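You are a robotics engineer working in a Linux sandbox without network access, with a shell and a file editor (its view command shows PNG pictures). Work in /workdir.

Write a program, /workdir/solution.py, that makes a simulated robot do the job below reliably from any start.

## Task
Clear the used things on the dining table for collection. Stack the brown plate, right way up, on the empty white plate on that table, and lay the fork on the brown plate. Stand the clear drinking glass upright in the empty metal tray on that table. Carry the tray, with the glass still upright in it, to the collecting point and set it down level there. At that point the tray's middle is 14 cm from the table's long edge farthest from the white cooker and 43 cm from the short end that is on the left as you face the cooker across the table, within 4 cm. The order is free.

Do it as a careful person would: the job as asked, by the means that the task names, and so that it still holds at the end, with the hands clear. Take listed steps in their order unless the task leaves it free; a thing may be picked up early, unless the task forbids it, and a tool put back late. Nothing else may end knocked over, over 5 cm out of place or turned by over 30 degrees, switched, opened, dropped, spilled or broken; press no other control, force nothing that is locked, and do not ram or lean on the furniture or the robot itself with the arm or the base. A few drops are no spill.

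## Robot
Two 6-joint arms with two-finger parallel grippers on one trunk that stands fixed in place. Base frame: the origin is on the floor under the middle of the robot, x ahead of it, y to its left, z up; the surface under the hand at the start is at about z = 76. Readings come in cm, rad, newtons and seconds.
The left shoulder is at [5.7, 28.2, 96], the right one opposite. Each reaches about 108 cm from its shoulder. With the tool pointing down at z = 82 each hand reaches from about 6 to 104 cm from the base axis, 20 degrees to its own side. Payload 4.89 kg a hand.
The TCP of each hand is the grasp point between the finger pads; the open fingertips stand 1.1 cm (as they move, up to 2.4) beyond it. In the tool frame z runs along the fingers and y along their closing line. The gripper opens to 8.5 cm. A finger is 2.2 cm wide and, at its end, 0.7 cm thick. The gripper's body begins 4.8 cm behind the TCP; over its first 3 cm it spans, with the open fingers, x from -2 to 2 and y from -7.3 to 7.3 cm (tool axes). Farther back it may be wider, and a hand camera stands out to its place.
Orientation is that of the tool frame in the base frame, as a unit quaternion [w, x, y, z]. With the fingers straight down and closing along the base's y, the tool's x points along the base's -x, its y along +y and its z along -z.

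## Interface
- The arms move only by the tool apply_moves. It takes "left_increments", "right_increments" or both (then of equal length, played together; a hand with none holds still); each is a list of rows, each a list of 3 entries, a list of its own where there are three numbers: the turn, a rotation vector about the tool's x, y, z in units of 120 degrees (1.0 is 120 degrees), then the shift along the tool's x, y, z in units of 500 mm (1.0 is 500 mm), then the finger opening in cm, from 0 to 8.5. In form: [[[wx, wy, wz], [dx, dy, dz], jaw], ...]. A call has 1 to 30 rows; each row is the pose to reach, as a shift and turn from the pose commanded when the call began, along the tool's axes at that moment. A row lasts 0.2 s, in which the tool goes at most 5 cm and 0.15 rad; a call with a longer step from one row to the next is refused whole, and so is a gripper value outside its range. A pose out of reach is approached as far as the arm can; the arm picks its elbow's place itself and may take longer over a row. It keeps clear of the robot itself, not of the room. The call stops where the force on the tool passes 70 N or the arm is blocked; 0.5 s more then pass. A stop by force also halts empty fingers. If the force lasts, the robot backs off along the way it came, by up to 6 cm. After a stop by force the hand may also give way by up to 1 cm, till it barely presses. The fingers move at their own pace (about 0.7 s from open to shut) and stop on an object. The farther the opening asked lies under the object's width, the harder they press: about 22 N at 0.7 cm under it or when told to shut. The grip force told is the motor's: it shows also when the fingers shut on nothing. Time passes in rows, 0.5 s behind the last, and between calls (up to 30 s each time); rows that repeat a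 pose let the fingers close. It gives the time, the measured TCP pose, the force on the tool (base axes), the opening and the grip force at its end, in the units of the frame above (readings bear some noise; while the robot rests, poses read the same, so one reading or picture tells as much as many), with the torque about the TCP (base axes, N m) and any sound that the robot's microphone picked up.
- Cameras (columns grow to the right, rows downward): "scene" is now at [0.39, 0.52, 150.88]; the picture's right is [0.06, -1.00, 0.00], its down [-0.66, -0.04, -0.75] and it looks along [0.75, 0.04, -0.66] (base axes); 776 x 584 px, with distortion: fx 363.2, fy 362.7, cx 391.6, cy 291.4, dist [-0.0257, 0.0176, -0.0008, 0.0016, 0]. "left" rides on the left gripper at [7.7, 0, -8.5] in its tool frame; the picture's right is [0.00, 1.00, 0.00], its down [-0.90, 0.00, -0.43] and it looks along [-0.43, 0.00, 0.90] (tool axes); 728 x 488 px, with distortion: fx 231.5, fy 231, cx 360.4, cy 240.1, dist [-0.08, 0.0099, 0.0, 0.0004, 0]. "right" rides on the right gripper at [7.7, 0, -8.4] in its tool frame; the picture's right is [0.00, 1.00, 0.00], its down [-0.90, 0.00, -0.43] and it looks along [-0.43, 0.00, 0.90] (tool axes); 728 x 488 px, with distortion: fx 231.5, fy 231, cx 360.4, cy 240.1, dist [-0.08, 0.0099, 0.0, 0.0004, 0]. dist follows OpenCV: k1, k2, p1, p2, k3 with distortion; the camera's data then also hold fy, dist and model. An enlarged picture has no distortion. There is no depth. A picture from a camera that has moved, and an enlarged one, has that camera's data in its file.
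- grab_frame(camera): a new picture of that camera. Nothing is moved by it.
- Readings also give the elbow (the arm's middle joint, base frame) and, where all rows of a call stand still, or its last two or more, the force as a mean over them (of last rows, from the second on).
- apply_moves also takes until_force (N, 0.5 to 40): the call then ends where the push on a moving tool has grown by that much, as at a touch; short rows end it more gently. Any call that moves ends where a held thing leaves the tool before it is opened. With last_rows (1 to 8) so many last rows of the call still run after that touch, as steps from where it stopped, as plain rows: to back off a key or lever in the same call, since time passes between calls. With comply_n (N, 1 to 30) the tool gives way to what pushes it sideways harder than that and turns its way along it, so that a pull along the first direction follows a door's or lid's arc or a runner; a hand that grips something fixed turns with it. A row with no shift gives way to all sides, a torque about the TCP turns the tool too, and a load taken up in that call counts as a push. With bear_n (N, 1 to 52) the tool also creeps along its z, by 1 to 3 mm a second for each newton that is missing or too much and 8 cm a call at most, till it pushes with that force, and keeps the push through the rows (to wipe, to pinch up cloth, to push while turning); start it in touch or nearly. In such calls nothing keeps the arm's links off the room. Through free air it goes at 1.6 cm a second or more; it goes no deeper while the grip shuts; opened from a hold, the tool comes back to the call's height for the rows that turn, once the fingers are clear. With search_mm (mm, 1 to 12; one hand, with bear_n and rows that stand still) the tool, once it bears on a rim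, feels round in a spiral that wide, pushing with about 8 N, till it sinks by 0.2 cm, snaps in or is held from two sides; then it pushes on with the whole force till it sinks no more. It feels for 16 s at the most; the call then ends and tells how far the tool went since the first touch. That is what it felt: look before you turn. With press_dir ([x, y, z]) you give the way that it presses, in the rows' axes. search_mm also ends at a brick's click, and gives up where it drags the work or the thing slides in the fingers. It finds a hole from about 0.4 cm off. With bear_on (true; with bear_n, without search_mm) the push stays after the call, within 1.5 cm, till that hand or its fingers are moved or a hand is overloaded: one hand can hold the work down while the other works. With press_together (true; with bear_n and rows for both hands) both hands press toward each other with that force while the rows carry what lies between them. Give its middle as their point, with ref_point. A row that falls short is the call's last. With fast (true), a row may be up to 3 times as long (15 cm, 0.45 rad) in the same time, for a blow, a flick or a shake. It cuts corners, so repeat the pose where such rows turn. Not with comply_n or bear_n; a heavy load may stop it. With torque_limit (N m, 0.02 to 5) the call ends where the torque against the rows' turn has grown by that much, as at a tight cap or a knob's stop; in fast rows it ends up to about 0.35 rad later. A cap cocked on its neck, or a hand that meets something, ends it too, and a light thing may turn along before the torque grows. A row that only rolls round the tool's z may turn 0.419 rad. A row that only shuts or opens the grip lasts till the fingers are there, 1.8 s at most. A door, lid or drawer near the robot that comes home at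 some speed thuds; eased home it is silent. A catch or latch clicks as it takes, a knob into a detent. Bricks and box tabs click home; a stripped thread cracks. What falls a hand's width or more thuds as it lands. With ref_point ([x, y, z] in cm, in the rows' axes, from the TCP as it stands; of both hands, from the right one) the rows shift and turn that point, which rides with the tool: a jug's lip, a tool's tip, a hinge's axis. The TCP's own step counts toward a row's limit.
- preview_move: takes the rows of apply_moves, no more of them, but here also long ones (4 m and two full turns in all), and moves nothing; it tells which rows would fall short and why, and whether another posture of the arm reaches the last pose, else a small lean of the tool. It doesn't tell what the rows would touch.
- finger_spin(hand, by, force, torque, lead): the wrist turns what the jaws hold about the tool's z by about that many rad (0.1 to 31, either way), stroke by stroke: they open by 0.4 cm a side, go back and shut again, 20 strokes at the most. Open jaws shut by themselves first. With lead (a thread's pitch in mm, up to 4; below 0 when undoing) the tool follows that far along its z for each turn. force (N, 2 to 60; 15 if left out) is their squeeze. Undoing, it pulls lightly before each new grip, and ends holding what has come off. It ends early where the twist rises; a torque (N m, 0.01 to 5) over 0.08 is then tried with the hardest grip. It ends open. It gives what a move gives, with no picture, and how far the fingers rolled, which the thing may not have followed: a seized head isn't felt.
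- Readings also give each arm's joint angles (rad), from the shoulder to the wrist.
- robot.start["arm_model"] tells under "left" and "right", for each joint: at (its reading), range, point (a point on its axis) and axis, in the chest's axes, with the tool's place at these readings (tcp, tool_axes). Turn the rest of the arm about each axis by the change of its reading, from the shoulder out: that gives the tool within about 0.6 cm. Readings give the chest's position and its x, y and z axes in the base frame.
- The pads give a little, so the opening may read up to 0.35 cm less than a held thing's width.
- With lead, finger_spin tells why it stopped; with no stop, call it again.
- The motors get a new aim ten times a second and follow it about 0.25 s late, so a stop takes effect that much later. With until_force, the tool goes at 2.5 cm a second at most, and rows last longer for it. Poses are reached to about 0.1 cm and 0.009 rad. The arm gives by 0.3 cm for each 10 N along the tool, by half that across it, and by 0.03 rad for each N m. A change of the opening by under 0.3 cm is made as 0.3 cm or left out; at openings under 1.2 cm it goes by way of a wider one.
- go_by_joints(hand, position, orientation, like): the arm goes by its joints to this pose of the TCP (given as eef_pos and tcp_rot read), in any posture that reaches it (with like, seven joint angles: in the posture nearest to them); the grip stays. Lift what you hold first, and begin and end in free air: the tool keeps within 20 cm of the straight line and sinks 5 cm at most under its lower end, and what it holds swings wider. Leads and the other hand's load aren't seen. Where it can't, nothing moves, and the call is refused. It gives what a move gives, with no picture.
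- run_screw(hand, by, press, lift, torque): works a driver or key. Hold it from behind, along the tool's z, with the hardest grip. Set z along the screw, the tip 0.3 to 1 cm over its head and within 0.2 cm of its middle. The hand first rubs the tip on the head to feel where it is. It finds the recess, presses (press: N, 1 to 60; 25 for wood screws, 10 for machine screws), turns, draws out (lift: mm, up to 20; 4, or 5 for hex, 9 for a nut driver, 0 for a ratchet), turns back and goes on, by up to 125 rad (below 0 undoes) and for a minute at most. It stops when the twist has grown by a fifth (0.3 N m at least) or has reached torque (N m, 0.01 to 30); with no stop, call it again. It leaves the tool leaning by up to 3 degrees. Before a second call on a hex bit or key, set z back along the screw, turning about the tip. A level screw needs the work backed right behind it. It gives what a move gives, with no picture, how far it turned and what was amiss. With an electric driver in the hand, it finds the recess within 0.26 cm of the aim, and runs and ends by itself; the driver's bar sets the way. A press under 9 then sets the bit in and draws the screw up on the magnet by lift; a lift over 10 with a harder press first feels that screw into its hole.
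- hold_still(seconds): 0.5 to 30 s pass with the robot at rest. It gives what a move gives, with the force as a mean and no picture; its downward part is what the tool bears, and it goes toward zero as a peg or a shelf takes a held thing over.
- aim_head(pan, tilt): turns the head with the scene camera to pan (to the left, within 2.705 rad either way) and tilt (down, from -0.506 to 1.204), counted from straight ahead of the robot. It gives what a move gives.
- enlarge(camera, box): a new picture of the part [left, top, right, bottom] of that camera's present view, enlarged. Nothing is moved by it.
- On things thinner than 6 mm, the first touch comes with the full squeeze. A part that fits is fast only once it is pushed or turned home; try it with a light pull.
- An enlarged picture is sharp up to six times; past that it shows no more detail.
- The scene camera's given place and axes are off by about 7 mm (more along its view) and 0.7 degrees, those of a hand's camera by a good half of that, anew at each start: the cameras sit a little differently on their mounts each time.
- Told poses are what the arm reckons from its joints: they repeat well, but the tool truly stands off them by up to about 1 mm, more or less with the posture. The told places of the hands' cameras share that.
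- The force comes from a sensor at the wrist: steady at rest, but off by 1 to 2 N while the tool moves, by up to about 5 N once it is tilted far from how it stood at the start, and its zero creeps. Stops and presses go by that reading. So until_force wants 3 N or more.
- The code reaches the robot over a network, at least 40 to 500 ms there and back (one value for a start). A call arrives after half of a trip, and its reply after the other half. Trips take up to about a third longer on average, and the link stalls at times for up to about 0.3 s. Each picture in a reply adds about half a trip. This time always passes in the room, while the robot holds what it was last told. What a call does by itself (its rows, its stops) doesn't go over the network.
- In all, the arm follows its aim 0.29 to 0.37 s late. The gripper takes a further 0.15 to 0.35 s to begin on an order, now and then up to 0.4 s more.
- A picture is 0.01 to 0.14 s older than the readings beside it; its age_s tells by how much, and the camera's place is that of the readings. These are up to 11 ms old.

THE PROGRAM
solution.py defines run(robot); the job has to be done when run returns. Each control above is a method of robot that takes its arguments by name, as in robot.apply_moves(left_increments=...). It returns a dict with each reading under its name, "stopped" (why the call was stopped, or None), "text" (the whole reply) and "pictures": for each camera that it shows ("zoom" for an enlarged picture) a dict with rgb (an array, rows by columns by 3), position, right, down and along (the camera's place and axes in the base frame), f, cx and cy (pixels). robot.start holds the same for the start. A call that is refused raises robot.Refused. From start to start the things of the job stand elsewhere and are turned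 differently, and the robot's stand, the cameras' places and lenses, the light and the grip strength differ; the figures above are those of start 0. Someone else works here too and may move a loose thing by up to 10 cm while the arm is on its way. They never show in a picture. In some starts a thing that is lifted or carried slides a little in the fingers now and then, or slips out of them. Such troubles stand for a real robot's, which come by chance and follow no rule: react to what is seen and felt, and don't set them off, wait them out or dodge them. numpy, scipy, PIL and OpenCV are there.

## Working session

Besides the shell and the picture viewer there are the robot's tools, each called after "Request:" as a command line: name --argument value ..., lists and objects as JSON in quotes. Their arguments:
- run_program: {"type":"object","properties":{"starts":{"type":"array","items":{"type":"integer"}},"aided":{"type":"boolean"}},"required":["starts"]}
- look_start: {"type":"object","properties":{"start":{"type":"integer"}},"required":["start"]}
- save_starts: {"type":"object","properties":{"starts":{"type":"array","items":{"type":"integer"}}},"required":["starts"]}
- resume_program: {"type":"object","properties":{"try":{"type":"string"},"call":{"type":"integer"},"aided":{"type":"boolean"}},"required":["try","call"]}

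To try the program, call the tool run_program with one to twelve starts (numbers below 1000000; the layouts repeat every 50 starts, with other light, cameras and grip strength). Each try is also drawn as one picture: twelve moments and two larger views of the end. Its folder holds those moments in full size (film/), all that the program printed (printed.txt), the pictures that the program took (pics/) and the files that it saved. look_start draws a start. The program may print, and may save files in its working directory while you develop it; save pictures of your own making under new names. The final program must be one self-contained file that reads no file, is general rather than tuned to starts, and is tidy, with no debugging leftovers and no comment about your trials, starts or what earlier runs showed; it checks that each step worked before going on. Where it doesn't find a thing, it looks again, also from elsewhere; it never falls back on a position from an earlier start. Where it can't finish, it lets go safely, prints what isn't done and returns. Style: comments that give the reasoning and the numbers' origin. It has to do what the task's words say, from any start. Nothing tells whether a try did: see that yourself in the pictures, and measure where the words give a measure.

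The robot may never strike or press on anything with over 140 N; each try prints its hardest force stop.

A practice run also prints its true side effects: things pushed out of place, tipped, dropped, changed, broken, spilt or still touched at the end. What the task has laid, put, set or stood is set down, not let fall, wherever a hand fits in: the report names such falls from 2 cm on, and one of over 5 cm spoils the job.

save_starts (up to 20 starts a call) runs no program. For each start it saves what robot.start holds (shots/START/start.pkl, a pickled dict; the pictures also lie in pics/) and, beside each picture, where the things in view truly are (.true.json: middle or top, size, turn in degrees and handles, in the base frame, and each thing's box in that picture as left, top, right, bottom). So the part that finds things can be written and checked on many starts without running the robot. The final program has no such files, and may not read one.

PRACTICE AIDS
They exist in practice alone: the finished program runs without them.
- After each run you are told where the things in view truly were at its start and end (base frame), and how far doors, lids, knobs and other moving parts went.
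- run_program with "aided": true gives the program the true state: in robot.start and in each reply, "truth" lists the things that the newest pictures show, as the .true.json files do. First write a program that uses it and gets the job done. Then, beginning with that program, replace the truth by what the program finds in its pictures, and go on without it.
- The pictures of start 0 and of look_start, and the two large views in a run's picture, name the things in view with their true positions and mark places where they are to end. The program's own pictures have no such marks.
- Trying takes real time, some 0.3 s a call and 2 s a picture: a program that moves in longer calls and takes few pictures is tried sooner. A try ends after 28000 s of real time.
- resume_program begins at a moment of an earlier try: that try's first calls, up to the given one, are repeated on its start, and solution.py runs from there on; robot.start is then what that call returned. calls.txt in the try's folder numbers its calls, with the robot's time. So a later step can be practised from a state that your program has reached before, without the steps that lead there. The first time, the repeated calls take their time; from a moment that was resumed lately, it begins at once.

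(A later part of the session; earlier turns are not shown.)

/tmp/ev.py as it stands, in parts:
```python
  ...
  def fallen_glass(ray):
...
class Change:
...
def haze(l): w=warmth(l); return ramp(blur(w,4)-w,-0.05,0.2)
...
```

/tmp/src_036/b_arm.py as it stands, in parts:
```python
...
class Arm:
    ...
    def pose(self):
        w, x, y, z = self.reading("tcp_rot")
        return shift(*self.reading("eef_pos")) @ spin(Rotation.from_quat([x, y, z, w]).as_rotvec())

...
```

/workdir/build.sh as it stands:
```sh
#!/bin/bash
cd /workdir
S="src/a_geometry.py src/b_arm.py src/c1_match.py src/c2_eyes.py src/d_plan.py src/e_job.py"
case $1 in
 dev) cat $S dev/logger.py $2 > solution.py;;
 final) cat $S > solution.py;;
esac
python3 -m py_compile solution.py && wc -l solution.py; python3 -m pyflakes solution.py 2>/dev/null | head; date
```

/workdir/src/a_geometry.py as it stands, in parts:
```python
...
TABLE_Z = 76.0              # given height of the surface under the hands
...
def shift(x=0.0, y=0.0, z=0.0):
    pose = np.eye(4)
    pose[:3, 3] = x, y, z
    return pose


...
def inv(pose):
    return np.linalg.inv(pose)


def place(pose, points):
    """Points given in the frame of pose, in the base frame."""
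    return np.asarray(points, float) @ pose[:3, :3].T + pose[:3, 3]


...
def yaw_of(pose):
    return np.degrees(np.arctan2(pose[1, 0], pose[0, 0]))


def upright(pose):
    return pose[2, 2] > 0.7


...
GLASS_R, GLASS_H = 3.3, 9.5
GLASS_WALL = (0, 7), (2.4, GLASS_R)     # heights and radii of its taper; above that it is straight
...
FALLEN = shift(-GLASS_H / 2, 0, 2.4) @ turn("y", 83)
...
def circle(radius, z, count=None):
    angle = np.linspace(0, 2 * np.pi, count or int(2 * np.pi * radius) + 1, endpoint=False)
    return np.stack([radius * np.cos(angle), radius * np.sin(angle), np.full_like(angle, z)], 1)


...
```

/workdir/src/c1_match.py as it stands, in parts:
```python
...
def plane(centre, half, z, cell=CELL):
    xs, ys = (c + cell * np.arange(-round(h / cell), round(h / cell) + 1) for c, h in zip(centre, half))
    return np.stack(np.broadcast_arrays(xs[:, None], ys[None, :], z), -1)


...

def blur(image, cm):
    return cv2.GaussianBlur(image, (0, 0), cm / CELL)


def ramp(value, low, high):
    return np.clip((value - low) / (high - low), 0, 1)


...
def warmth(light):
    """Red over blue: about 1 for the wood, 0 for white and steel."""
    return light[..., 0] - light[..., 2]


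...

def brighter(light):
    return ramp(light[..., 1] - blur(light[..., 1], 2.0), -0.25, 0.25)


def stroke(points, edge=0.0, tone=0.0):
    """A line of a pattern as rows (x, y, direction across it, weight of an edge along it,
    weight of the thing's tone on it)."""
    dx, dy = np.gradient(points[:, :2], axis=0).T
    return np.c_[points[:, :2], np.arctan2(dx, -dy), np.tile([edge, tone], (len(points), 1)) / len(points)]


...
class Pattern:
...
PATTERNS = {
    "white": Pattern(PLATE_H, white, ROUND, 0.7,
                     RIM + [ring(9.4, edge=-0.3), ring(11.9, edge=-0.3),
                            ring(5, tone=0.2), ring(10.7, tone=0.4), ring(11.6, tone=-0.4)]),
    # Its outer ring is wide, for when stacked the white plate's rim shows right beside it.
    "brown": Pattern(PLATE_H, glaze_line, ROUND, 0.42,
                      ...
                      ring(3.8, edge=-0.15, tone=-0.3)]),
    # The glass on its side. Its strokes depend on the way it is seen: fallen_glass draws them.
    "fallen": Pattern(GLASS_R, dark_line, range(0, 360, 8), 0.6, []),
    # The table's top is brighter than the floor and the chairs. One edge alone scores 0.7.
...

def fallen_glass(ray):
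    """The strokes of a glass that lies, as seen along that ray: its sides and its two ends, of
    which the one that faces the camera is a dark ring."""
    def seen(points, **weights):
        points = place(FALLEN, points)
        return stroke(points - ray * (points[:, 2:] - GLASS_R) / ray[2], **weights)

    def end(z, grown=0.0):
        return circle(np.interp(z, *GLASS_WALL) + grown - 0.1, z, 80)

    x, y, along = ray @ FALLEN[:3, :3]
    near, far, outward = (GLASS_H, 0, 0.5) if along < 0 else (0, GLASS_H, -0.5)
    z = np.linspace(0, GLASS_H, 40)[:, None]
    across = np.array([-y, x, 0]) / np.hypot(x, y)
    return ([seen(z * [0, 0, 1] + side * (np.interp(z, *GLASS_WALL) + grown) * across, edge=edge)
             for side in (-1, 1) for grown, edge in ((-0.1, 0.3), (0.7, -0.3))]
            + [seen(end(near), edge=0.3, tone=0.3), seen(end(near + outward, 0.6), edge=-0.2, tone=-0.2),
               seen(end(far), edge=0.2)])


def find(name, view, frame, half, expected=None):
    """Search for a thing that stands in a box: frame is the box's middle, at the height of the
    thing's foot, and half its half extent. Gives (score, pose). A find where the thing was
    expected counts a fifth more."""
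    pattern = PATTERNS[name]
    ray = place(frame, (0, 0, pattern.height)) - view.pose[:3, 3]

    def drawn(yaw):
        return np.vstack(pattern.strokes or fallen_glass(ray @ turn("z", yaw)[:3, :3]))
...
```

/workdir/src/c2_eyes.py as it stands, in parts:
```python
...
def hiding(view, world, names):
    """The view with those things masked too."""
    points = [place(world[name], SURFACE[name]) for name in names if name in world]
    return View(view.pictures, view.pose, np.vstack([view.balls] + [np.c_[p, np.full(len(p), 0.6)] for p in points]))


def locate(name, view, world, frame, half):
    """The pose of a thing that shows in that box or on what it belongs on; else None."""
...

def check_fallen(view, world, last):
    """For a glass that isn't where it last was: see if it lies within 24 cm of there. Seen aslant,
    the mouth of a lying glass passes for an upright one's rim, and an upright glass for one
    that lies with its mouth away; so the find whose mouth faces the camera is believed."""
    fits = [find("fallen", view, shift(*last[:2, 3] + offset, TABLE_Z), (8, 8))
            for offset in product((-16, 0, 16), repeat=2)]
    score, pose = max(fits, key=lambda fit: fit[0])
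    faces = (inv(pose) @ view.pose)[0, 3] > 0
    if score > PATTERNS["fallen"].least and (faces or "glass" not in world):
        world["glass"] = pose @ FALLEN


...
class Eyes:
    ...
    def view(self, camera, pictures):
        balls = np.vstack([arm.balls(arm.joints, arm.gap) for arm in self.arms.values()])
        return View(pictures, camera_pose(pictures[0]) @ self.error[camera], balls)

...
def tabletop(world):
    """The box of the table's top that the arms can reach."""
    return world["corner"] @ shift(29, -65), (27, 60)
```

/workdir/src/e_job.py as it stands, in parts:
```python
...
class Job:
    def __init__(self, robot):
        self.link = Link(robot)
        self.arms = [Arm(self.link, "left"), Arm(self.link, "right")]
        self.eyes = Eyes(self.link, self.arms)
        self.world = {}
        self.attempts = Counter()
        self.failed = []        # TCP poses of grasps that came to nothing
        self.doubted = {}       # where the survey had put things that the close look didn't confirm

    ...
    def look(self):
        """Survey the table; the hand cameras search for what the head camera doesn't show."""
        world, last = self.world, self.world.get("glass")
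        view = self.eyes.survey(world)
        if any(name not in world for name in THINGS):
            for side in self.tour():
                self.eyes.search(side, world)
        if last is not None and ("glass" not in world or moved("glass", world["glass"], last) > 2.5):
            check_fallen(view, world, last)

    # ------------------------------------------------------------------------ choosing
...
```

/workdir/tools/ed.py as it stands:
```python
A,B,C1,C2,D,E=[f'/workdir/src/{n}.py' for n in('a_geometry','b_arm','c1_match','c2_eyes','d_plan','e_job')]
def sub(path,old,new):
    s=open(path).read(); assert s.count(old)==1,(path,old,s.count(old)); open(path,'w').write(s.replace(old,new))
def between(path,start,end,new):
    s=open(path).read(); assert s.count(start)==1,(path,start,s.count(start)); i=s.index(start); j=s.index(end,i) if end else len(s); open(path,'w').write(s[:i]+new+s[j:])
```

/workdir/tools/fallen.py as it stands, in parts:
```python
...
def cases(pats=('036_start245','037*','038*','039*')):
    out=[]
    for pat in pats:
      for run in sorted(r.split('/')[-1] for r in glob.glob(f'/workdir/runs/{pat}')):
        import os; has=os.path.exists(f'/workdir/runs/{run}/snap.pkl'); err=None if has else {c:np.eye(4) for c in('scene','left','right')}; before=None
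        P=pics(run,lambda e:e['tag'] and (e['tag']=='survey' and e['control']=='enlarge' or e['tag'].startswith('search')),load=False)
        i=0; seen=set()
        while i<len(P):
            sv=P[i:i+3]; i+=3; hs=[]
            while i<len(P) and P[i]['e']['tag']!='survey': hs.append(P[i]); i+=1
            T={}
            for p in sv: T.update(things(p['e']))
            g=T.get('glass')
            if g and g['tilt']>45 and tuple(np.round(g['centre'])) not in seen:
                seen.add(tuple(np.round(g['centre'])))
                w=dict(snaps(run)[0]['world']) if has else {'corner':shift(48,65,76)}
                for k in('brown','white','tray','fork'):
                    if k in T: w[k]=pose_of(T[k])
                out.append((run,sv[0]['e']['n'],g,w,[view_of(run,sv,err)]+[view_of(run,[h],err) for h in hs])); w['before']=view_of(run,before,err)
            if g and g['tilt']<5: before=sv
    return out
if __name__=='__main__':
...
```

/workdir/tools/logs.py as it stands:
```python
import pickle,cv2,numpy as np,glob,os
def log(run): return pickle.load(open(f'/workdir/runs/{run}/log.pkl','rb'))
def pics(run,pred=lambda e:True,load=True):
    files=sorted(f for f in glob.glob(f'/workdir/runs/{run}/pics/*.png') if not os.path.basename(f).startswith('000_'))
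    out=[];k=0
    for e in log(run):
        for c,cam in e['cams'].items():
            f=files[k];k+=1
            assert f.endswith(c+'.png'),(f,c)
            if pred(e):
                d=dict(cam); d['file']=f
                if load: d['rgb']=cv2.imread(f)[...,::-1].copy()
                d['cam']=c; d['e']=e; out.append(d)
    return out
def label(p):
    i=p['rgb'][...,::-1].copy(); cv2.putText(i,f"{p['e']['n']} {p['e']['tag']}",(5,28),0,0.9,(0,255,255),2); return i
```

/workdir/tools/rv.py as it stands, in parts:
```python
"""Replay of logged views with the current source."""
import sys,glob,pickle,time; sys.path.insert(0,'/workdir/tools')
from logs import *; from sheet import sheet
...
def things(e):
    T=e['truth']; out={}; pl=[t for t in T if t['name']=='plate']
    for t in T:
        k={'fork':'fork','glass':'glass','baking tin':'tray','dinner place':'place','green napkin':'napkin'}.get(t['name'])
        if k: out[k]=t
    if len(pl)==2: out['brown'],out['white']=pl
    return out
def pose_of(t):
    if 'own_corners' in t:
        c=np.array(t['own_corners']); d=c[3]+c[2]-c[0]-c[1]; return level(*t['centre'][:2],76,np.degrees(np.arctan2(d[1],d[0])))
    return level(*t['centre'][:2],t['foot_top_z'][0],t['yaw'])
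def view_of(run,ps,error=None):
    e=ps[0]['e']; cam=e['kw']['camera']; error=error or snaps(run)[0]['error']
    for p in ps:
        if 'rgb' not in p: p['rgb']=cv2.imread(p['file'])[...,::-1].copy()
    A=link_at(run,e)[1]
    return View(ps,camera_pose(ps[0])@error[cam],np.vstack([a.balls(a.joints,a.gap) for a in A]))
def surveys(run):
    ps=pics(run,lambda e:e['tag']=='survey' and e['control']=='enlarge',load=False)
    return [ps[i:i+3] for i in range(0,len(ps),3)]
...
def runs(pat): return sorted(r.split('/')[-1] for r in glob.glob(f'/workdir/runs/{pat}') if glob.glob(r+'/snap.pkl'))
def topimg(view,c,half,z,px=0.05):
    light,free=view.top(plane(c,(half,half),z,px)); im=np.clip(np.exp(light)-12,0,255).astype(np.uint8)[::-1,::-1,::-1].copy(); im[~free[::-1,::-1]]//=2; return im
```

```bash
cd /workdir && cat > /tmp/e1.py <<'EOF'
import sys; sys.path.insert(0,'/workdir/tools')
from ed import *
sub(C1,'''def blur(image, cm):''','''class Change:
    """What differs between a view and an earlier one from the same pose."""

    def __init__(self, view, earlier):
        self.view, self.earlier, self.pose = view, earlier, view.pose

    def top(self, points):
        light, free = self.view.top(points)
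        change = light - self.earlier.top(points)[0]
        return change - np.median(change, axis=(0, 1)), free    # the median is the exposure's share


def blur(image, cm):''')
sub(C1,'''def brighter(light):
''','''def haze(change):
    """Glass makes the wood behind it a little paler than it was."""
    return ramp(-blur(warmth(change), 0.15), 0.02, 0.12)


def brighter(light):
''')
sub(C1,'''    # The glass on its side. Its strokes depend on the way it is seen: fallen_glass draws them.
    "fallen": Pattern(GLASS_R, dark_line, range(0, 360, 8), 0.6, []),''','''    # The glass on its side is fainter than the wood's grain, so it is sought in a Change. Its
    # strokes depend on the way it is seen: fallen_glass draws them.
    "fallen": Pattern(GLASS_R, haze, range(0, 360, 8), 0.55, []),''')
between(C1,'def fallen_glass(ray):','def find(','''def fallen_glass(ray):
    """The strokes of a glass that lies, as seen along that ray: its two sides and its two ends."""
    def seen(points, **weights):
        points = place(FALLEN, points)
        return stroke(points - ray * (points[:, 2:] - GLASS_R) / ray[2], **weights)

    def end(z, grown=0.0):
        return circle(np.interp(z, *GLASS_WALL) + grown - 0.1, z, 80)

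    x, y, along = ray @ FALLEN[:3, :3]
    near, far, outward = (GLASS_H, 0, 0.5) if along < 0 else (0, GLASS_H, -0.5)
    z = np.linspace(0, GLASS_H, 40)[:, None]
    across = np.array([-y, x, 0]) / np.hypot(x, y)
    sides = [seen(z * [0, 0, 1] + side * (np.interp(z, *GLASS_WALL) + grown) * across, edge=edge, tone=tone)
             for side in (-1, 1) for grown, edge, tone in
             ((-1.5, 0, 0.1), (-0.5, 0, 0.1), (-0.1, 0.25, 0), (0.7, -0.25, -0.2))]
    return sides + [seen(end(near), edge=0.25), seen(end(near + outward, 0.6), edge=-0.175),
                    seen(end(far), edge=0.25)]


''')
sub(C2,'def check_fallen(view, world, last):','def check_fallen(change, world, last):')
sub(C2,'find("fallen", view, shift(','find("fallen", change, shift(')
sub(C2,'faces = (inv(pose) @ view.pose)[0, 3] > 0','faces = (inv(pose) @ change.pose)[0, 3] > 0')
sub(E,'''            check_fallen(view, world, last)
''','''            check_fallen(Change(view, self.earlier), world, last)
        if self.earlier is None or "glass" in world and upright(world["glass"]):
            self.earlier = view
''')
sub(E,'''        self.attempts = Counter()
''','''        self.earlier = None     # the last survey before the glass fell over, if it does
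        self.attempts = Counter()
''')
EOF
python3 /tmp/e1.py && ./build.sh final && cat tools/rv.py
```

```text
1521 solution.py
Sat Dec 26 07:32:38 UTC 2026
"""Replay of logged views with the current source."""
import sys,glob,pickle,time; sys.path.insert(0,'/workdir/tools')
from logs import *; from sheet import sheet
exec(''.join(open(f'/workdir/src/{n}.py').read() for n in('a_geometry','b_arm','c1_match','c2_eyes','d_plan','e_job')))
class _R: pass
def link_at(run,e):
    r=_R(); r.start=pickle.load(open(f"/workdir/shots/{int(run.split('start')[1])%50}/start.pkl",'rb')); L=Link(r); A=[Arm(L,'left'),Arm(L,'right')]; L.state.update(e['state']); return L,A
def snaps(run): return pickle.load(open(f'/workdir/runs/{run}/snap.pkl','rb'))
def things(e):
    T=e['truth']; out={}; pl=[t for t in T if t['name']=='plate']
    for t in T:
        k={'fork':'fork','glass':'glass','baking tin':'tray','dinner place':'place','green napkin':'napkin'}.get(t['name'])
        if k: out[k]=t
    if len(pl)==2: out['brown'],out['white']=pl
    return out
def pose_of(t):
    if 'own_corners' in t:
        c=np.array(t['own_corners']); d=c[3]+c[2]-c[0]-c[1]; return level(*t['centre'][:2],76,np.degrees(np.arctan2(d[1],d[0])))
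    return level(*t['centre'][:2],t['foot_top_z'][0],t['yaw'])
def view_of(run,ps,error=None):
    e=ps[0]['e']; cam=e['kw']['camera']; error=error or snaps(run)[0]['error']
    for p in ps:
        if 'rgb' not in p: p['rgb']=cv2.imread(p['file'])[...,::-1].copy()
    A=link_at(run,e)[1]
    return View(ps,camera_pose(ps[0])@error[cam],np.vstack([a.balls(a.joints,a.gap) for a in A]))
def surveys(run):
    ps=pics(run,lambda e:e['tag']=='survey' and e['control']=='enlarge',load=False)
    return [ps[i:i+3] for i in range(0,len(ps),3)]
def tagged(run,tag): return pics(run,lambda e:e['tag']==tag,load=False)
def runs(pat): return sorted(r.split('/')[-1] for r in glob.glob(f'/workdir/runs/{pat}') if glob.glob(r+'/snap.pkl'))
def topimg(view,c,half,z,px=0.05):
    light,free=view.top(plane(c,(half,half),z,px)); im=np.clip(np.exp(light)-12,0,255).astype(np.uint8)[::-1,::-1,::-1].copy(); im[~free[::-1,::-1]]//=2; return im
```

```bash
cd /workdir && cat > /tmp/ev2.py <<'EOF'
import sys,re; sys.path.insert(0,'/workdir/tools')
import rv
from rv import *
from multiprocessing import Pool
def one(run):
    S=surveys(run); out=[]; prev=None
    for sv in S:
        T={}
        for p in sv: T.update(things(p['e']))
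        g=T.get('glass')
        if g and g['tilt']<5:
            if prev is not None and np.hypot(*(np.array(g['centre'][:2])-prev[1]['centre'][:2]))>2.5:
                ch=Change(view_of(run,sv),view_of(run,prev[0])); c=np.array(g['centre'][:2])
                fits=[find('fallen',ch,shift(*c+o+(3,-2),76),(8,8)) for o in product((-16,0,16),repeat=2)]
                s,p=max(fits,key=lambda f:f[0]); faces=(inv(p)@ch.pose)[0,3]>0
                out.append(f"{run} {s:.2f} off {np.round(p[:2,3]-c)} yaw {yaw_of(p):.0f} faces {faces} z {g['foot_top_z'][0]:.1f} {'BAD' if faces and s>0.55 else ''}")
            prev=(sv,g)
    return out
with Pool(2) as P:
    for o in P.imap(one,runs('036*')+runs('035*')):
        for l in o: print(l,flush=True)
EOF
time python3 /tmp/ev2.py
```

```text
036_start211 0.77 off [2. 0.] yaw 5 faces False z 76.0 
036_start211 0.65 off [ 3. -1.] yaw -12 faces False z 76.4 
036_start211 0.54 off [ 7. -8.] yaw 105 faces True z 76.4 
036_start230 0.56 off [ 3. -1.] yaw -11 faces False z 76.4 
036_start230 0.68 off [-8.  9.] yaw -136 faces True z 76.4 BAD
036_start230 0.55 off [ 7. -8.] yaw 105 faces True z 76.4 
036_start233 0.68 off [2. 0.] yaw 12 faces False z 76.0 
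036_start233 0.66 off [ 2. -1.] yaw -24 faces False z 76.4 
036_start233 0.55 off [-12.   4.] yaw -106 faces True z 76.5 BAD
036_start242 0.70 off [ 3. -1.] yaw -16 faces False z 76.4 
036_start242 0.58 off [3. 1.] yaw 22 faces False z 76.4 
036_start243 0.54 off [3. 0.] yaw 9 faces False z 76.0 
036_start243 0.60 off [ 3. -1.] yaw -14 faces False z 76.4 
036_start243 0.57 off [ 8. -9.] yaw -108 faces True z 76.4 BAD
036_start244 0.57 off [ 2. -1.] yaw -22 faces False z 76.4 
036_start244 0.56 off [3. 1.] yaw 18 faces False z 76.4 
036_start245 0.70 off [3. 1.] yaw 9 faces False z 76.0 
036_start246 0.63 off [ 3. -1.] yaw -24 faces False z 76.4 
036_start246 0.63 off [3. 1.] yaw 20 faces False z 76.4 
036_start247 0.69 off [ 2. -1.] yaw -18 faces False z 76.4 
036_start247 0.62 off [ 3. -1.] yaw -17 faces False z 76.4 
036_start247 0.79 off [3. 1.] yaw 16 faces False z 76.0 
036_start247 0.72 off [ 3. -1.] yaw -9 faces False z 76.4 
036_start247 0.57 off [ 8. -9.] yaw 103 faces False z 76.4 
036_start248 0.68 off [ 2. -1.] yaw -29 faces False z 76.4 
036_start248 0.60 off [ 7. -8.] yaw 104 faces True z 76.4 BAD
036_start249 0.47 off [ 3. -0.] yaw -6 faces False z 76.4 
036_start249 0.55 off [ 8. -6.] yaw 106 faces True z 76.4 
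036_start283 0.81 off [2. 0.] yaw 11 faces False z 76.0 
036_start283 0.59 off [ 4. -0.] yaw -2 faces False z 76.4 
036_start283 0.57 off [3. 1.] yaw 19 faces False z 76.4 
035_start230 0.55 off [  6. -15.] yaw -103 faces False z 76.0 
035_start230 0.80 off [ 1. -0.] yaw -4 faces False z 76.0 
035_start230 0.71 off [2. 1.] yaw 15 faces False z 76.0 
035_start230 0.61 off [ 3. -0.] yaw -9 faces False z 76.4 
035_start230 0.56 off [ 8. -7.] yaw 105 faces False z 76.4 
035_start231 0.90 off [ 3. -0.] yaw 1 faces False z 76.0 
035_start231 0.60 off [ 3. -1.] yaw -16 faces False z 76.4 
035_start231 0.57 off [3. 1.] yaw 22 faces False z 76.4 
035_start232 0.69 off [ 2. -1.] yaw -18 faces False z 76.4 
035_start232 0.55 off [3. 1.] yaw 25 faces False z 76.4 
035_start233 0.69 off [3. 0.] yaw 12 faces False z 76.0 
035_start233 0.52 off [ 4. -1.] yaw -17 faces False z 76.4 
035_start233 0.68 off [2. 0.] yaw 11 faces False z 76.0 
035_start233 0.68 off [3. 0.] yaw 14 faces False z 76.0 
035_start233 0.57 off [ 2. -1.] yaw -19 faces False z 76.4 
035_start233 0.68 off [3. 0.] yaw 11 faces False z 76.0 
035_start233 0.53 off [ 3. -1.] yaw -19 faces False z 76.4 
035_start233 0.54 off [-18. -13.] yaw -125 faces True z 76.4 
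035_start234 0.67 off [1. 0.] yaw 10 faces False z 76.0 
035_start234 0.71 off [ 4. -0.] yaw -9 faces False z 76.4 
035_start234 0.59 off [3. 1.] yaw 19 faces False z 76.4 
035_start235 0.81 off [ 4. -1.] yaw -13 faces False z 76.4 
035_start235 0.56 off [3. 1.] yaw 17 faces False z 76.4 
035_start236 0.74 off [ 2. -1.] yaw -28 faces False z 76.4 
035_start236 0.56 off [3. 1.] yaw 22 faces False z 76.4 
035_start237 0.67 off [ 2. -1.] yaw -35 faces False z 76.4 
035_start237 0.60 off [3. 1.] yaw 15 faces False z 76.4 
035_start238 0.72 off [ 2. -1.] yaw -19 faces False z 76.4 
035_start238 0.61 off [3. 1.] yaw 25 faces False z 76.4 
035_start239 0.50 off [ 4. -1.] yaw -8 faces False z 76.4 
035_start239 0.61 off [3. 1.] yaw 23 faces False z 76.4 
035_start240 0.59 off [ 4. -1.] yaw -11 faces False z 76.4 
035_start240 0.55 off [3. 1.] yaw 18 faces False z 76.4 
035_start241 0.59 off [ 3. -1.] yaw -24 faces False z 76.4 
035_start241 0.75 off [ -6. -27.] yaw 1 faces False z 76.4 
035_start241 0.49 off [ 3. 12.] yaw -9 faces False z 76.4 
real	3m52.220s
user	7m16.184s
sys	0m5.028s
```

```bash
cd /workdir && cat > /tmp/e1.py <<'EOF'
import sys; sys.path.insert(0,'/workdir/tools')
from ed import *
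between(C2,'def check_fallen(','def mount_errors','''def check_fallen(change, world, last):
    """For a glass that isn't where it last was: see if it lies within 24 cm of there."""
    fits = [find("fallen", change, shift(*last[:2, 3] + offset, TABLE_Z), (8, 8))
            for offset in product((-16, 0, 16), repeat=2)]
    score, pose = max(fits, key=lambda fit: fit[0])
    if "glass" in world:
        # An upright one was found. That is a mistake only if its rim is this one's mouth, facing
        # the camera; for an upright glass in turn looks like one that lies with its mouth away.
        rim, mouth = (place(inv(change.pose) @ p, (0, 0, GLASS_H)) for p in (world["glass"], pose @ FALLEN))
        if np.linalg.norm(mouth - rim * mouth[2] / rim[2]) > 2 or (inv(pose) @ change.pose)[0, 3] < 0:
            return
    if score > PATTERNS["fallen"].least:
        world["glass"] = pose @ FALLEN


''')
EOF
python3 /tmp/e1.py && cat > /tmp/ev3.py <<'EOF'
import sys,re; sys.path.insert(0,'/workdir/tools')
import rv
from fallen import *
from multiprocessing import Pool
C=cases()
def one(i):
    run,n,g,w,V=C[i]; c=np.array(g['centre'][:2])
    w=dict(w); w.pop('glass',None)
    p=locate('glass',V[0],w,*tabletop(w))
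    if p is not None: w['glass']=p
    check_fallen(Change(V[0],w['before']),w,shift(*c+(3,-2),80))
    r=w.get('glass')
    return f"{run} {n} true {np.round(c,1)} upright-find {None if p is None else np.round(p[:2,3],1)} -> {'None' if r is None else 'UPRIGHT' if upright(r) else (np.round((r@inv(FALLEN))[:2,3]-c,1),round(yaw_of(r@inv(FALLEN))))}"
with Pool(2) as P:
    for o in P.imap(one,range(len(C))): print(o,flush=True)
EOF
time python3 /tmp/ev3.py
```

```text
036_start245 149 true [82.   9.8] upright-find None -> (array([0.4, 0.1]), 4)
037_start306 47 true [87.7 -3. ] upright-find None -> (array([ 0.2, -0. ]), 161)
037_start306 128 true [ 66.  -27.5] upright-find [ 57.2 -23.1] -> (array([ 0.4, -0.3]), 147)
037_start310 78 true [ 55.3 -31.8] upright-find None -> (array([ 0.3, -0.3]), 46)
037_start310 135 true [ 58.9 -35.5] upright-find None -> (array([0. , 0.9]), -32)
038_start304 48 true [86.9 -6.7] upright-find [75.9 -5.6] -> (array([0.7, 0. ]), 174)
038_start304 90 true [83.9 13.8] upright-find [73.1 12.7] -> (array([ 0.2, -0. ]), 180)
038_start304 132 true [ 76.7 -24.2] upright-find None -> (array([0.7, 0.1]), 155)
038_start308 48 true [87.2 -5.2] upright-find None -> (array([0.1, 0.1]), -168)
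038_start308 104 true [65.4 -6.9] upright-find None -> (array([  9.7, -23.5]), -21)
038_start312 46 true [88.8  1.4] upright-find None -> (array([-0.7, -0.3]), -86)
038_start314 46 true [86.4 -9.2] upright-find None -> (array([ 0.2, -2.5]), -69)
real	0m44.085s
user	1m23.026s
sys	0m1.875s
```

```bash
cd /workdir && cat > /tmp/ev4.py <<'EOF'
import sys,re; sys.path.insert(0,'/workdir/tools')
import rv
from fallen import *
C=cases(('038_start308','038_start314','038_start312'))
rows=[]
for run,n,g,w,V in C:
    c=np.array(g['centre'][:2]); pts=plane(c,(26,26),79.3,0.1)
    a=topimg(V[0],c,26,79.3,0.1); ch=Change(V[0],w['before']).top(pts)[0]
    b=np.clip(128+ch*250,0,255).astype(np.uint8)[::-1,::-1,::-1]
    rows.append(np.vstack([a,b])); print(run,n,g)
cv2.imwrite('/workdir/view/a.png',np.hstack(rows))
EOF
python3 /tmp/ev4.py | cut -c1-300
```

```text
038_start308 48 {'name': 'glass', 'centre': [87.2, -5.2, 79.0], 'size': [6.8, 6.5, 9.5], 'yaw': -75.0, 'tilt': 84, 'foot_top_z': [73.9, 84.1]}
038_start308 104 {'name': 'glass', 'centre': [65.4, -6.9, 79.0], 'size': [6.8, 6.5, 9.5], 'yaw': -178.0, 'tilt': 84, 'foot_top_z': [73.9, 84.1]}
038_start314 46 {'name': 'glass', 'centre': [86.4, -9.2, 79.0], 'size': [6.8, 6.5, 9.5], 'yaw': 38.0, 'tilt': 84, 'foot_top_z': [74.3, 83.7]}
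038_start312 46 {'name': 'glass', 'centre': [88.8, 1.4, 79.0], 'size': [6.8, 6.5, 9.5], 'yaw': -174.0, 'tilt': 84, 'foot_top_z': [73.9, 84.1]}
```

View /workdir/view/a.png

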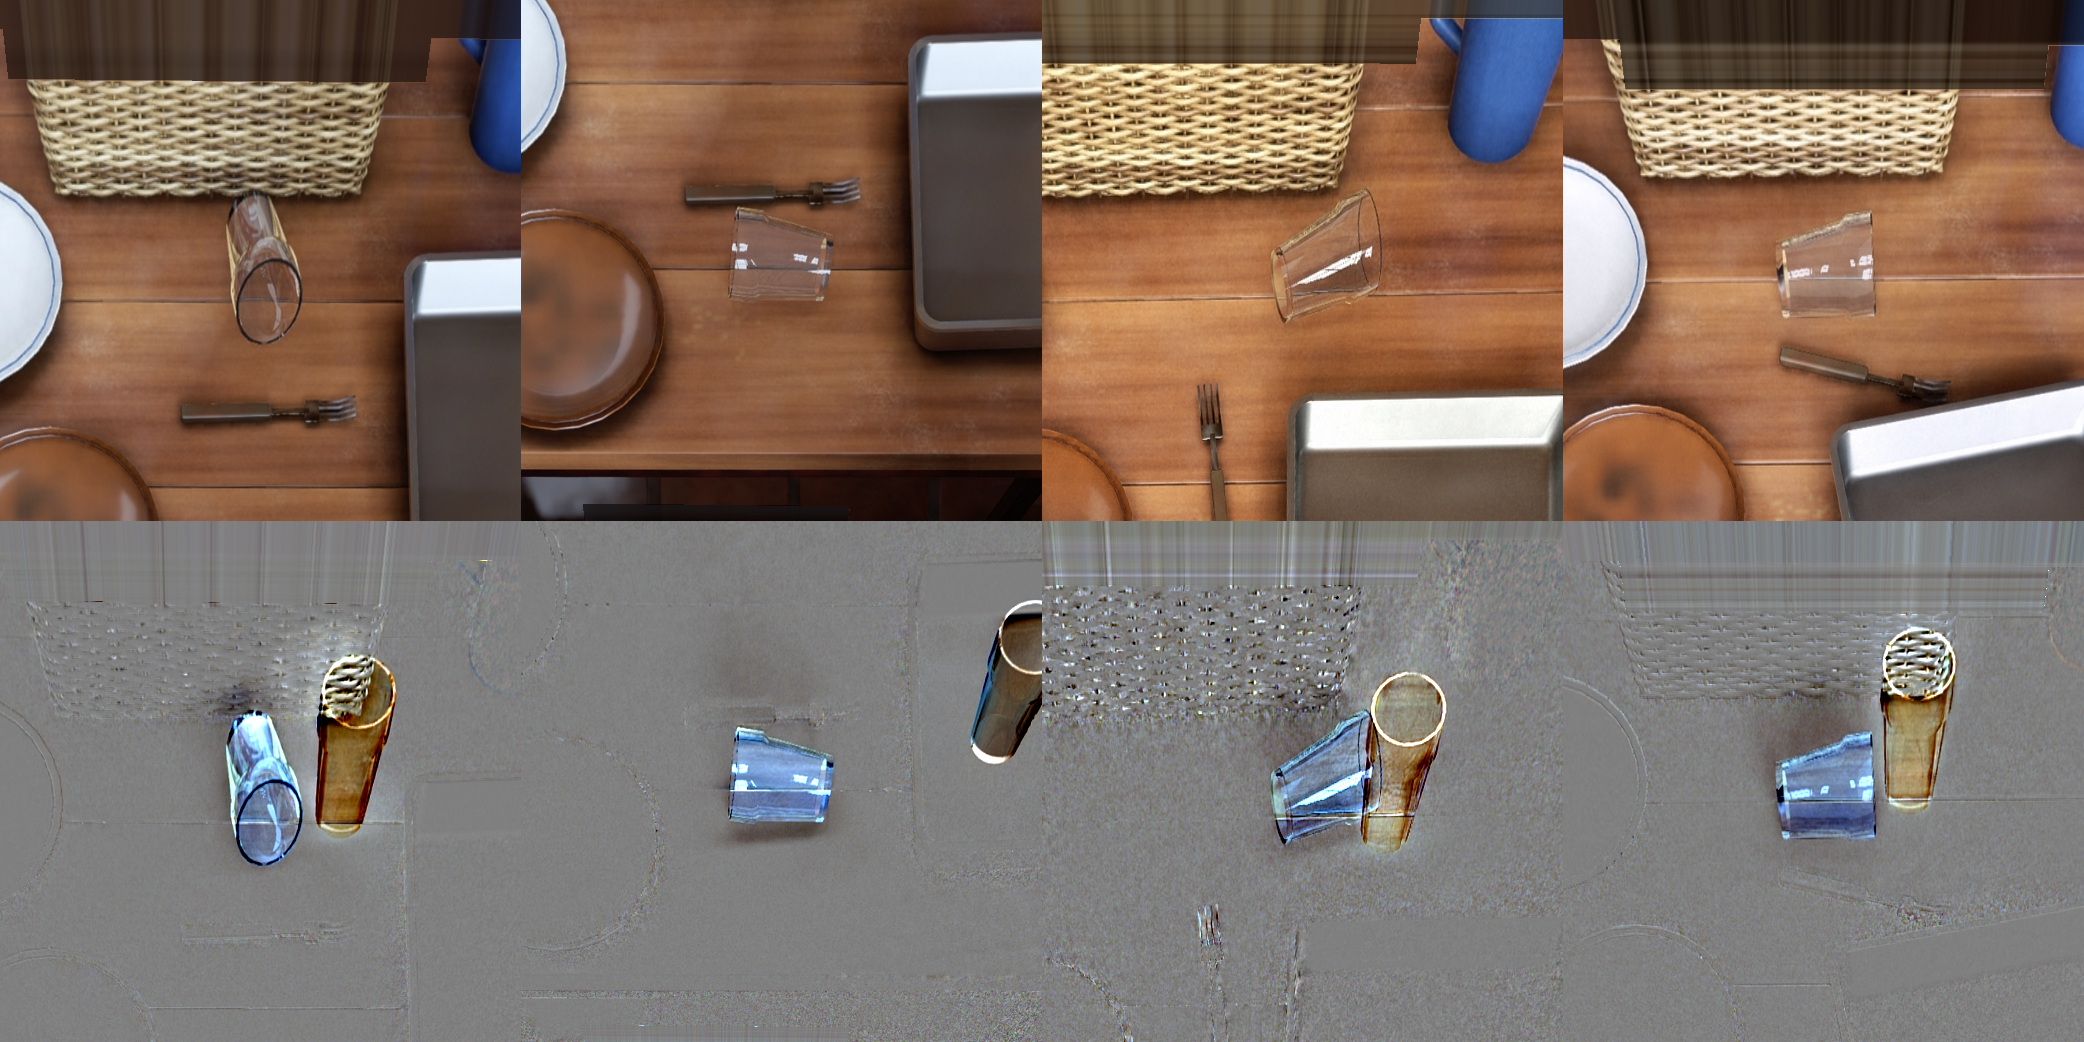

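```bash
cd /workdir && cat > /tmp/ev.py <<'EOF'
import sys,re; sys.path.insert(0,'/workdir/tools')
import rv
from fallen import *
from multiprocessing import Pool
def make(e,t,et):
  def fallen_glass(ray):
    def seen(points,**k):
        points = place(FALLEN, points)
        return stroke(points - ray * (points[:, 2:] - GLASS_R) / ray[2],**k)
    def end(z, grown=0.0): return circle(np.interp(z, *GLASS_WALL) + grown - 0.1, z, 80)
    x, y, along = ray @ FALLEN[:3, :3]
    near, far, outward = (GLASS_H, 0, 0.5) if along < 0 else (0, GLASS_H, -0.5)
    z = np.linspace(0, GLASS_H, 40)[:, None]
    across = np.array([-y, x, 0]) / np.hypot(x, y)
    return ([seen(z * [0, 0, 1] + side * (np.interp(z, *GLASS_WALL) + grown) * across, edge=edge,tone=tone)
             for side in (-1, 1) for grown, edge,tone in ((-1.5,0,t/2),(-0.5,0,t/2),(-0.1, e,0), (0.7, -e,-t))]
            + [seen(end(near), edge=e), seen(end(near + outward, 0.6), edge=-0.7*e), seen(end(far), edge=e)]
            + [seen(end(z0,-0.5),tone=et) for z0 in (0.5,GLASS_H-0.5)])
  return fallen_glass
C=cases()
def one(par):
    rv.fallen_glass=make(*par)
    tr=[];fa=[]
    for run,n,g,w,V in C:
        v=Change(V[0],w['before']); c=np.array(g['centre'][:2])
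        hints=sorted([find('fallen',v,shift(*c+o+(3,-2),76),(8,8)) for o in product((-16,0,16),repeat=2)],key=lambda f:-f[0])
        t=[h for h in hints if np.hypot(*(h[1][:2,3]-c))<3]; f=[h for h in hints if np.hypot(*(h[1][:2,3]-c))>=3]
        tr.append('%.2f(%.1f %.0f)'%(t[0][0],np.hypot(*(t[0][1][:2,3]-c)),yaw_of(t[0][1])) if t else '-'); fa.append('%.2f'%(f[0][0]))
    return f"{par}\n  true {' '.join(tr)}\n  false {' '.join(fa)}"
with Pool(2) as P:
    for o in P.imap(one,[(.15,.3,0),(.15,.2,.1),(.15,.25,.15),(.1,.3,.1)]): print(o,flush=True)
EOF
time python3 /tmp/ev.py
```

```text
(0.15, 0.3, 0)
  true 0.86(0.4 3) 0.60(0.2 161) 0.61(0.4 150) 0.58(0.5 46) 0.40(1.0 -32) 0.96(0.7 174) 0.89(0.2 180) 0.58(0.7 156) 0.99(0.1 -169) 0.89(0.4 86) 0.83(1.2 -87) 0.75(2.3 -69)
  false 0.61 0.45 0.37 0.21 0.28 0.53 0.52 0.30 0.54 0.47 0.42 0.39
(0.15, 0.2, 0.1)
  true 0.86(0.4 5) 0.61(0.4 161) 0.61(0.5 147) 0.55(0.5 46) 0.39(2.1 -30) 0.96(0.7 174) 0.91(0.2 180) 0.56(0.8 155) 0.99(0.2 -169) 0.78(0.3 88) 0.79(0.8 -86) 0.70(2.5 -69)
  false 0.56 0.42 0.35 0.25 0.24 0.49 0.49 0.30 0.52 0.45 0.21 0.36
(0.15, 0.25, 0.15)
  true 1.03(0.4 6) 0.73(0.4 161) 0.71(0.5 147) 0.59(0.8 48) 0.43(2.1 -30) 1.15(0.7 174) 1.08(0.2 179) 0.61(0.7 156) 1.19(0.2 -169) 0.98(0.3 88) 0.98(1.2 -92) 0.86(2.5 -69)
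  false 0.70 0.51 0.41 0.27 0.31 0.60 0.60 0.33 0.63 0.47 0.25 0.50
(0.1, 0.3, 0.1)
  true 0.93(0.3 4) 0.62(0.3 161) 0.58(0.4 150) 0.53(0.9 49) 0.35(2.2 -31) 1.01(0.3 173) 0.94(0.2 180) 0.48(0.4 158) 1.05(0.3 -169) 0.92(0.3 88) 0.93(1.0 -91) 0.81(2.3 -70)
  false 0.68 0.50 0.37 0.25 0.29 0.65 0.42 0.27 0.44 0.41 0.56 0.42
real	2m54.503s
user	5m36.320s
sys	0m3.378s
```

```bash
cd /workdir && python3 - <<'EOF'
import sys; sys.path.insert(0,'/workdir/tools')
from ed import *
sub(C1,'''        light, free = self.view.top(points)
        change = light - self.earlier.top(points)[0]
        return change - np.median(change, axis=(0, 1)), free    # the median is the exposure's share
''','''        (light, free), (before, was_free) = self.view.top(points), self.earlier.top(points)
        exposure = np.median(light - before, axis=(0, 1))
        return light - before - exposure, free & was_free
''')
sub(E,"            self.earlier = view\n","            self.earlier = hiding(view, world, [\"glass\"])\n")
s=open('/workdir/tools/fallen.py').read()
s=s.replace("w['before']=view_of(run,before,err)","w['before']=hiding(view_of(run,before,err),{'glass':pose_of(gb)},['glass'])").replace("before=sv\n","before=sv; gb=g\n")
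open('/workdir/tools/fallen.py','w').write(s)
EOF
sed -i 's/\[(.15,.3,0),(.15,.2,.1),(.15,.25,.15),(.1,.3,.1)\]/[(.15,.3,0),(.2,.25,0)]/' /tmp/ev.py; time python3 /tmp/ev.py
```

```text
(0.15, 0.3, 0)
  true 0.88(0.3 5) 0.45(2.6 -170) 0.42(1.8 147) 0.38(0.4 48) 0.20(0.5 31) 0.96(0.7 174) 0.89(0.2 180) 0.28(2.4 165) 0.99(0.1 -169) 0.89(0.4 86) 0.83(1.2 -87) 0.64(1.4 6)
  false 0.61 0.44 0.36 0.16 0.22 0.53 0.52 0.23 0.43 0.16 0.19 0.24
(0.2, 0.25, 0)
  true 0.88(0.4 6) 0.42(2.6 -170) 0.45(1.3 147) 0.47(0.4 48) 0.26(0.5 30) 1.00(0.7 174) 0.94(0.2 180) 0.32(2.4 165) 1.03(0.1 -168) 0.74(0.3 88) 0.78(0.8 -86) 0.58(1.3 6)
  false 0.16 0.38 0.36 0.19 0.20 0.51 0.51 0.23 0.55 0.16 0.13 0.33
real	1m26.258s
user	2m44.326s
sys	0m1.811s
```

```bash
cd /workdir && python3 - <<'EOF'
import sys; sys.path.insert(0,'/workdir/tools')
from ed import *
sub(C1,'''        (light, free), (before, was_free) = self.view.top(points), self.earlier.top(points)
        exposure = np.median(light - before, axis=(0, 1))
        return light - before - exposure, free & was_free
''','''        light, free = self.view.top(points)
        change = light - self.earlier.top(points)[0]
        return change - np.median(change, axis=(0, 1)), free    # the median is the exposure's share
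''')
sub(E,"            self.earlier = hiding(view, world, [\"glass\"])\n","            self.earlier = view\n")
sub(C1,'((-1.5, 0, 0.1), (-0.5, 0, 0.1), (-0.1, 0.25, 0), (0.7, -0.25, -0.2))]','((-1.5, 0, 0.15), (-0.5, 0, 0.15), (-0.1, 0.15, 0), (0.7, -0.15, -0.3))]')
sub(C1,'''    return sides + [seen(end(near), edge=0.25), seen(end(near + outward, 0.6), edge=-0.175),
                    seen(end(far), edge=0.25)]''','''    return sides + [seen(end(near), edge=0.15), seen(end(near + outward, 0.6), edge=-0.1),
                    seen(end(far), edge=0.15)]''')
sub(C1,'range(0, 360, 8), 0.55, [])','range(0, 360, 8), 0.5, [])')
s=open('/workdir/tools/fallen.py').read()
s=s.replace("w['before']=hiding(view_of(run,before,err),{'glass':pose_of(gb)},['glass'])","w['before']=view_of(run,before,err)")
open('/workdir/tools/fallen.py','w').write(s)
EOF
time python3 /tmp/ev3.py; ./build.sh dev dev/x_fallen.py
```

```text
036_start245 149 true [82.   9.8] upright-find None -> (array([ 0.4, -0. ]), 3)
037_start306 47 true [87.7 -3. ] upright-find None -> (array([ 0.2, -0. ]), 161)
037_start306 128 true [ 66.  -27.5] upright-find [ 57.2 -23.1] -> (array([ 0.4, -0. ]), 150)
037_start310 78 true [ 55.3 -31.8] upright-find None -> (array([ 0.4, -0.3]), 46)
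037_start310 135 true [ 58.9 -35.5] upright-find None -> None
038_start304 48 true [86.9 -6.7] upright-find [75.9 -5.6] -> (array([0.6, 0. ]), 174)
038_start304 90 true [83.9 13.8] upright-find [73.1 12.7] -> (array([ 0.2, -0.1]), 180)
038_start304 132 true [ 76.7 -24.2] upright-find None -> (array([0.7, 0.1]), 156)
038_start308 48 true [87.2 -5.2] upright-find None -> (array([ 0.1, -0. ]), -168)
038_start308 104 true [65.4 -6.9] upright-find None -> (array([0.4, 0.3]), 86)
038_start312 46 true [88.8  1.4] upright-find None -> (array([-0.6, -1.1]), -87)
038_start314 46 true [86.4 -9.2] upright-find None -> (array([ 0.1, -2.3]), -69)
1631 solution.py
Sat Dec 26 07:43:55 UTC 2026
real	0m43.865s
user	1m22.608s
sys	0m1.653s
```

Request:
run_program --starts '[312,314,316,318]' --aided true

```text
start 312: the program ran to its end; ended at 422 s after 172 calls; force stops 0; side effects: water glass tipped; picture: runs/039_start312/film.png
truly, at the start (base frame, cm): plate middle [65.0, 21.0, 77.4], turned -90.0 degrees; plate middle [91.0, 31.0, 77.4], turned -90.0 degrees; fork middle [81.2, -2.5, 76.4], turned -104.0 degrees; glass middle [92.8, -7.4, 80.7], turned -65.0 degrees; baking tin middle [64.3, -14.5, 78.2], turned -80.0 degrees; dinner place top [70.0, 35.0, 76.0], turned -90.0 degrees
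truly, at the end (base frame, cm): plate middle [65.0, 21.0, 77.4], turned -90.0 degrees; plate middle [91.0, 31.0, 77.4], turned -90.0 degrees; fork middle [81.2, -2.5, 76.4], turned -104.0 degrees; glass middle [63.7, -15.1, 79.4], turned -169.0 degrees; baking tin middle [64.3, -14.5, 78.2], turned -80.0 degrees; dinner place top [70.0, 35.0, 76.0], turned -90.0 degrees; green napkin middle [70.2, -43.1, 76.1], its own corners [[56.3, -32.4, 76.1], [59.2, -56.2, 76.1], [83.2, -53.5, 76.1], [80.3, -29.8, 76.6]], 100% lying open

start 314: the program ran to its end; ended at 454 s after 193 calls; force stops 0; side effects: none; picture: runs/039_start314/film.png
truly, at the start (base frame, cm): plate middle [60.0, 21.0, 77.4], turned -90.0 degrees; plate middle [86.0, 31.0, 77.4], turned -90.0 degrees; fork middle [67.8, 1.5, 76.4], turned 6.0 degrees; glass middle [85.4, -16.0, 80.7], turned 174.0 degrees; baking tin middle [62.0, -20.0, 78.3], turned -90.0 degrees; dinner place top [65.0, 35.0, 76.0], turned -90.0 degrees; mug middle [85.8, 47.5, 80.6], turned -60.0 degrees; green napkin middle [65.2, -43.1, 76.1], its own corners [[51.3, -32.4, 76.1], [54.2, -56.2, 76.1], [78.2, -53.5, 76.1], [75.3, -29.8, 76.6]], 100% lying open
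truly, at the end (base frame, cm): plate middle [60.0, 21.0, 77.4], turned -90.0 degrees; plate middle [86.0, 31.0, 77.4], turned -90.0 degrees; fork middle [67.8, 1.5, 76.4], turned 6.0 degrees; glass middle [61.8, -19.9, 81.2], turned 163.0 degrees; baking tin middle [62.0, -20.0, 78.3], turned -90.0 degrees; dinner place top [65.0, 35.0, 76.0], turned -90.0 degrees; green napkin middle [65.2, -43.1, 76.1], its own corners [[51.3, -32.4, 76.0], [54.2, -56.2, 76.1], [78.2, -53.5, 76.1], [75.3, -29.8, 76.6]], 100% lying open; mug middle [85.8, 47.5, 80.6], turned -60.0 degrees
truly, parts that move: egg box lid turns from 0 (shut) to 150 (open) degrees: -0 at the start, -0 to -0 on the way, -0 at the end

start 316: the program ran to its end; ended at 516 s after 208 calls; force stops 0; side effects: none; picture: runs/039_start316/film.png
truly, at the start (base frame, cm): plate middle [60.0, 21.0, 77.4], turned -90.0 degrees; plate middle [86.0, 31.0, 77.4], turned -90.0 degrees; fork middle [66.2, -0.2, 76.4], turned -21.0 degrees; glass middle [84.6, -1.9, 80.7], turned -29.0 degrees; baking tin middle [61.8, -24.1, 78.3], turned 17.0 degrees; dinner place top [65.0, 35.0, 76.0], turned -90.0 degrees; green napkin middle [65.2, -43.1, 76.1], its own corners [[51.3, -32.5, 76.0], [54.2, -56.2, 76.1], [78.2, -53.5, 76.1], [75.3, -29.8, 76.6]], 100% lying open; mug middle [85.8, 47.5, 80.6], turned -60.0 degrees
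truly, at the end (base frame, cm): plate middle [60.0, 21.0, 77.4], turned -90.0 degrees; plate middle [86.0, 31.0, 77.4], turned -90.0 degrees; fork middle [66.2, -0.2, 76.4], turned -21.0 degrees; glass middle [61.2, -24.1, 81.2], turned -33.0 degrees; baking tin middle [61.8, -24.1, 78.3], turned 17.0 degrees; dinner place top [65.0, 35.0, 76.0], turned -90.0 degrees; green napkin middle [65.2, -43.1, 76.1], its own corners [[51.3, -32.4, 76.0], [54.2, -56.2, 76.1], [78.2, -53.5, 76.1], [75.3, -29.8, 76.6]], 100% lying open; mug middle [85.8, 47.5, 80.6], turned -60.0 degrees

start 318: the program ran to its end; ended at 642 s after 224 calls; force stops 0; side effects: none; picture: runs/039_start318/film.png
truly, at the start (base frame, cm): plate middle [53.2, 12.0, 77.4], turned -5.0 degrees; plate middle [81.0, 21.0, 77.4], turned -90.0 degrees; fork middle [58.0, -8.7, 76.4], turned 179.0 degrees; glass middle [79.2, -16.5, 80.7], turned 155.0 degrees; baking tin middle [60.9, -26.0, 78.2], turned -93.0 degrees; dinner place top [60.0, 25.0, 76.0], turned -90.0 degrees; green napkin middle [60.2, -53.1, 76.1], its own corners [[46.3, -42.4, 76.1], [49.2, -66.2, 76.1], [73.2, -63.5, 76.1], [70.3, -39.8, 76.6]], 100% lying open; mug middle [80.8, 37.5, 80.6], turned -60.0 degrees
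truly, at the end (base frame, cm): plate middle [53.2, 12.0, 77.4], turned -5.0 degrees; plate middle [81.0, 21.0, 77.4], turned -90.0 degrees; fork middle [58.0, -8.7, 76.4], turned 179.0 degrees; glass middle [62.1, -25.9, 81.1], turned 31.0 degrees; baking tin middle [61.0, -26.2, 78.2], turned -93.0 degrees; dinner place top [60.0, 25.0, 76.0], turned -90.0 degrees; green napkin middle [60.2, -53.1, 76.1], its own corners [[46.3, -42.4, 76.1], [49.2, -66.2, 76.1], [73.2, -63.5, 76.1], [70.3, -39.9, 76.5]], 100% lying open; mug middle [80.8, 37.5, 80.6], turned -60.0 degrees
```

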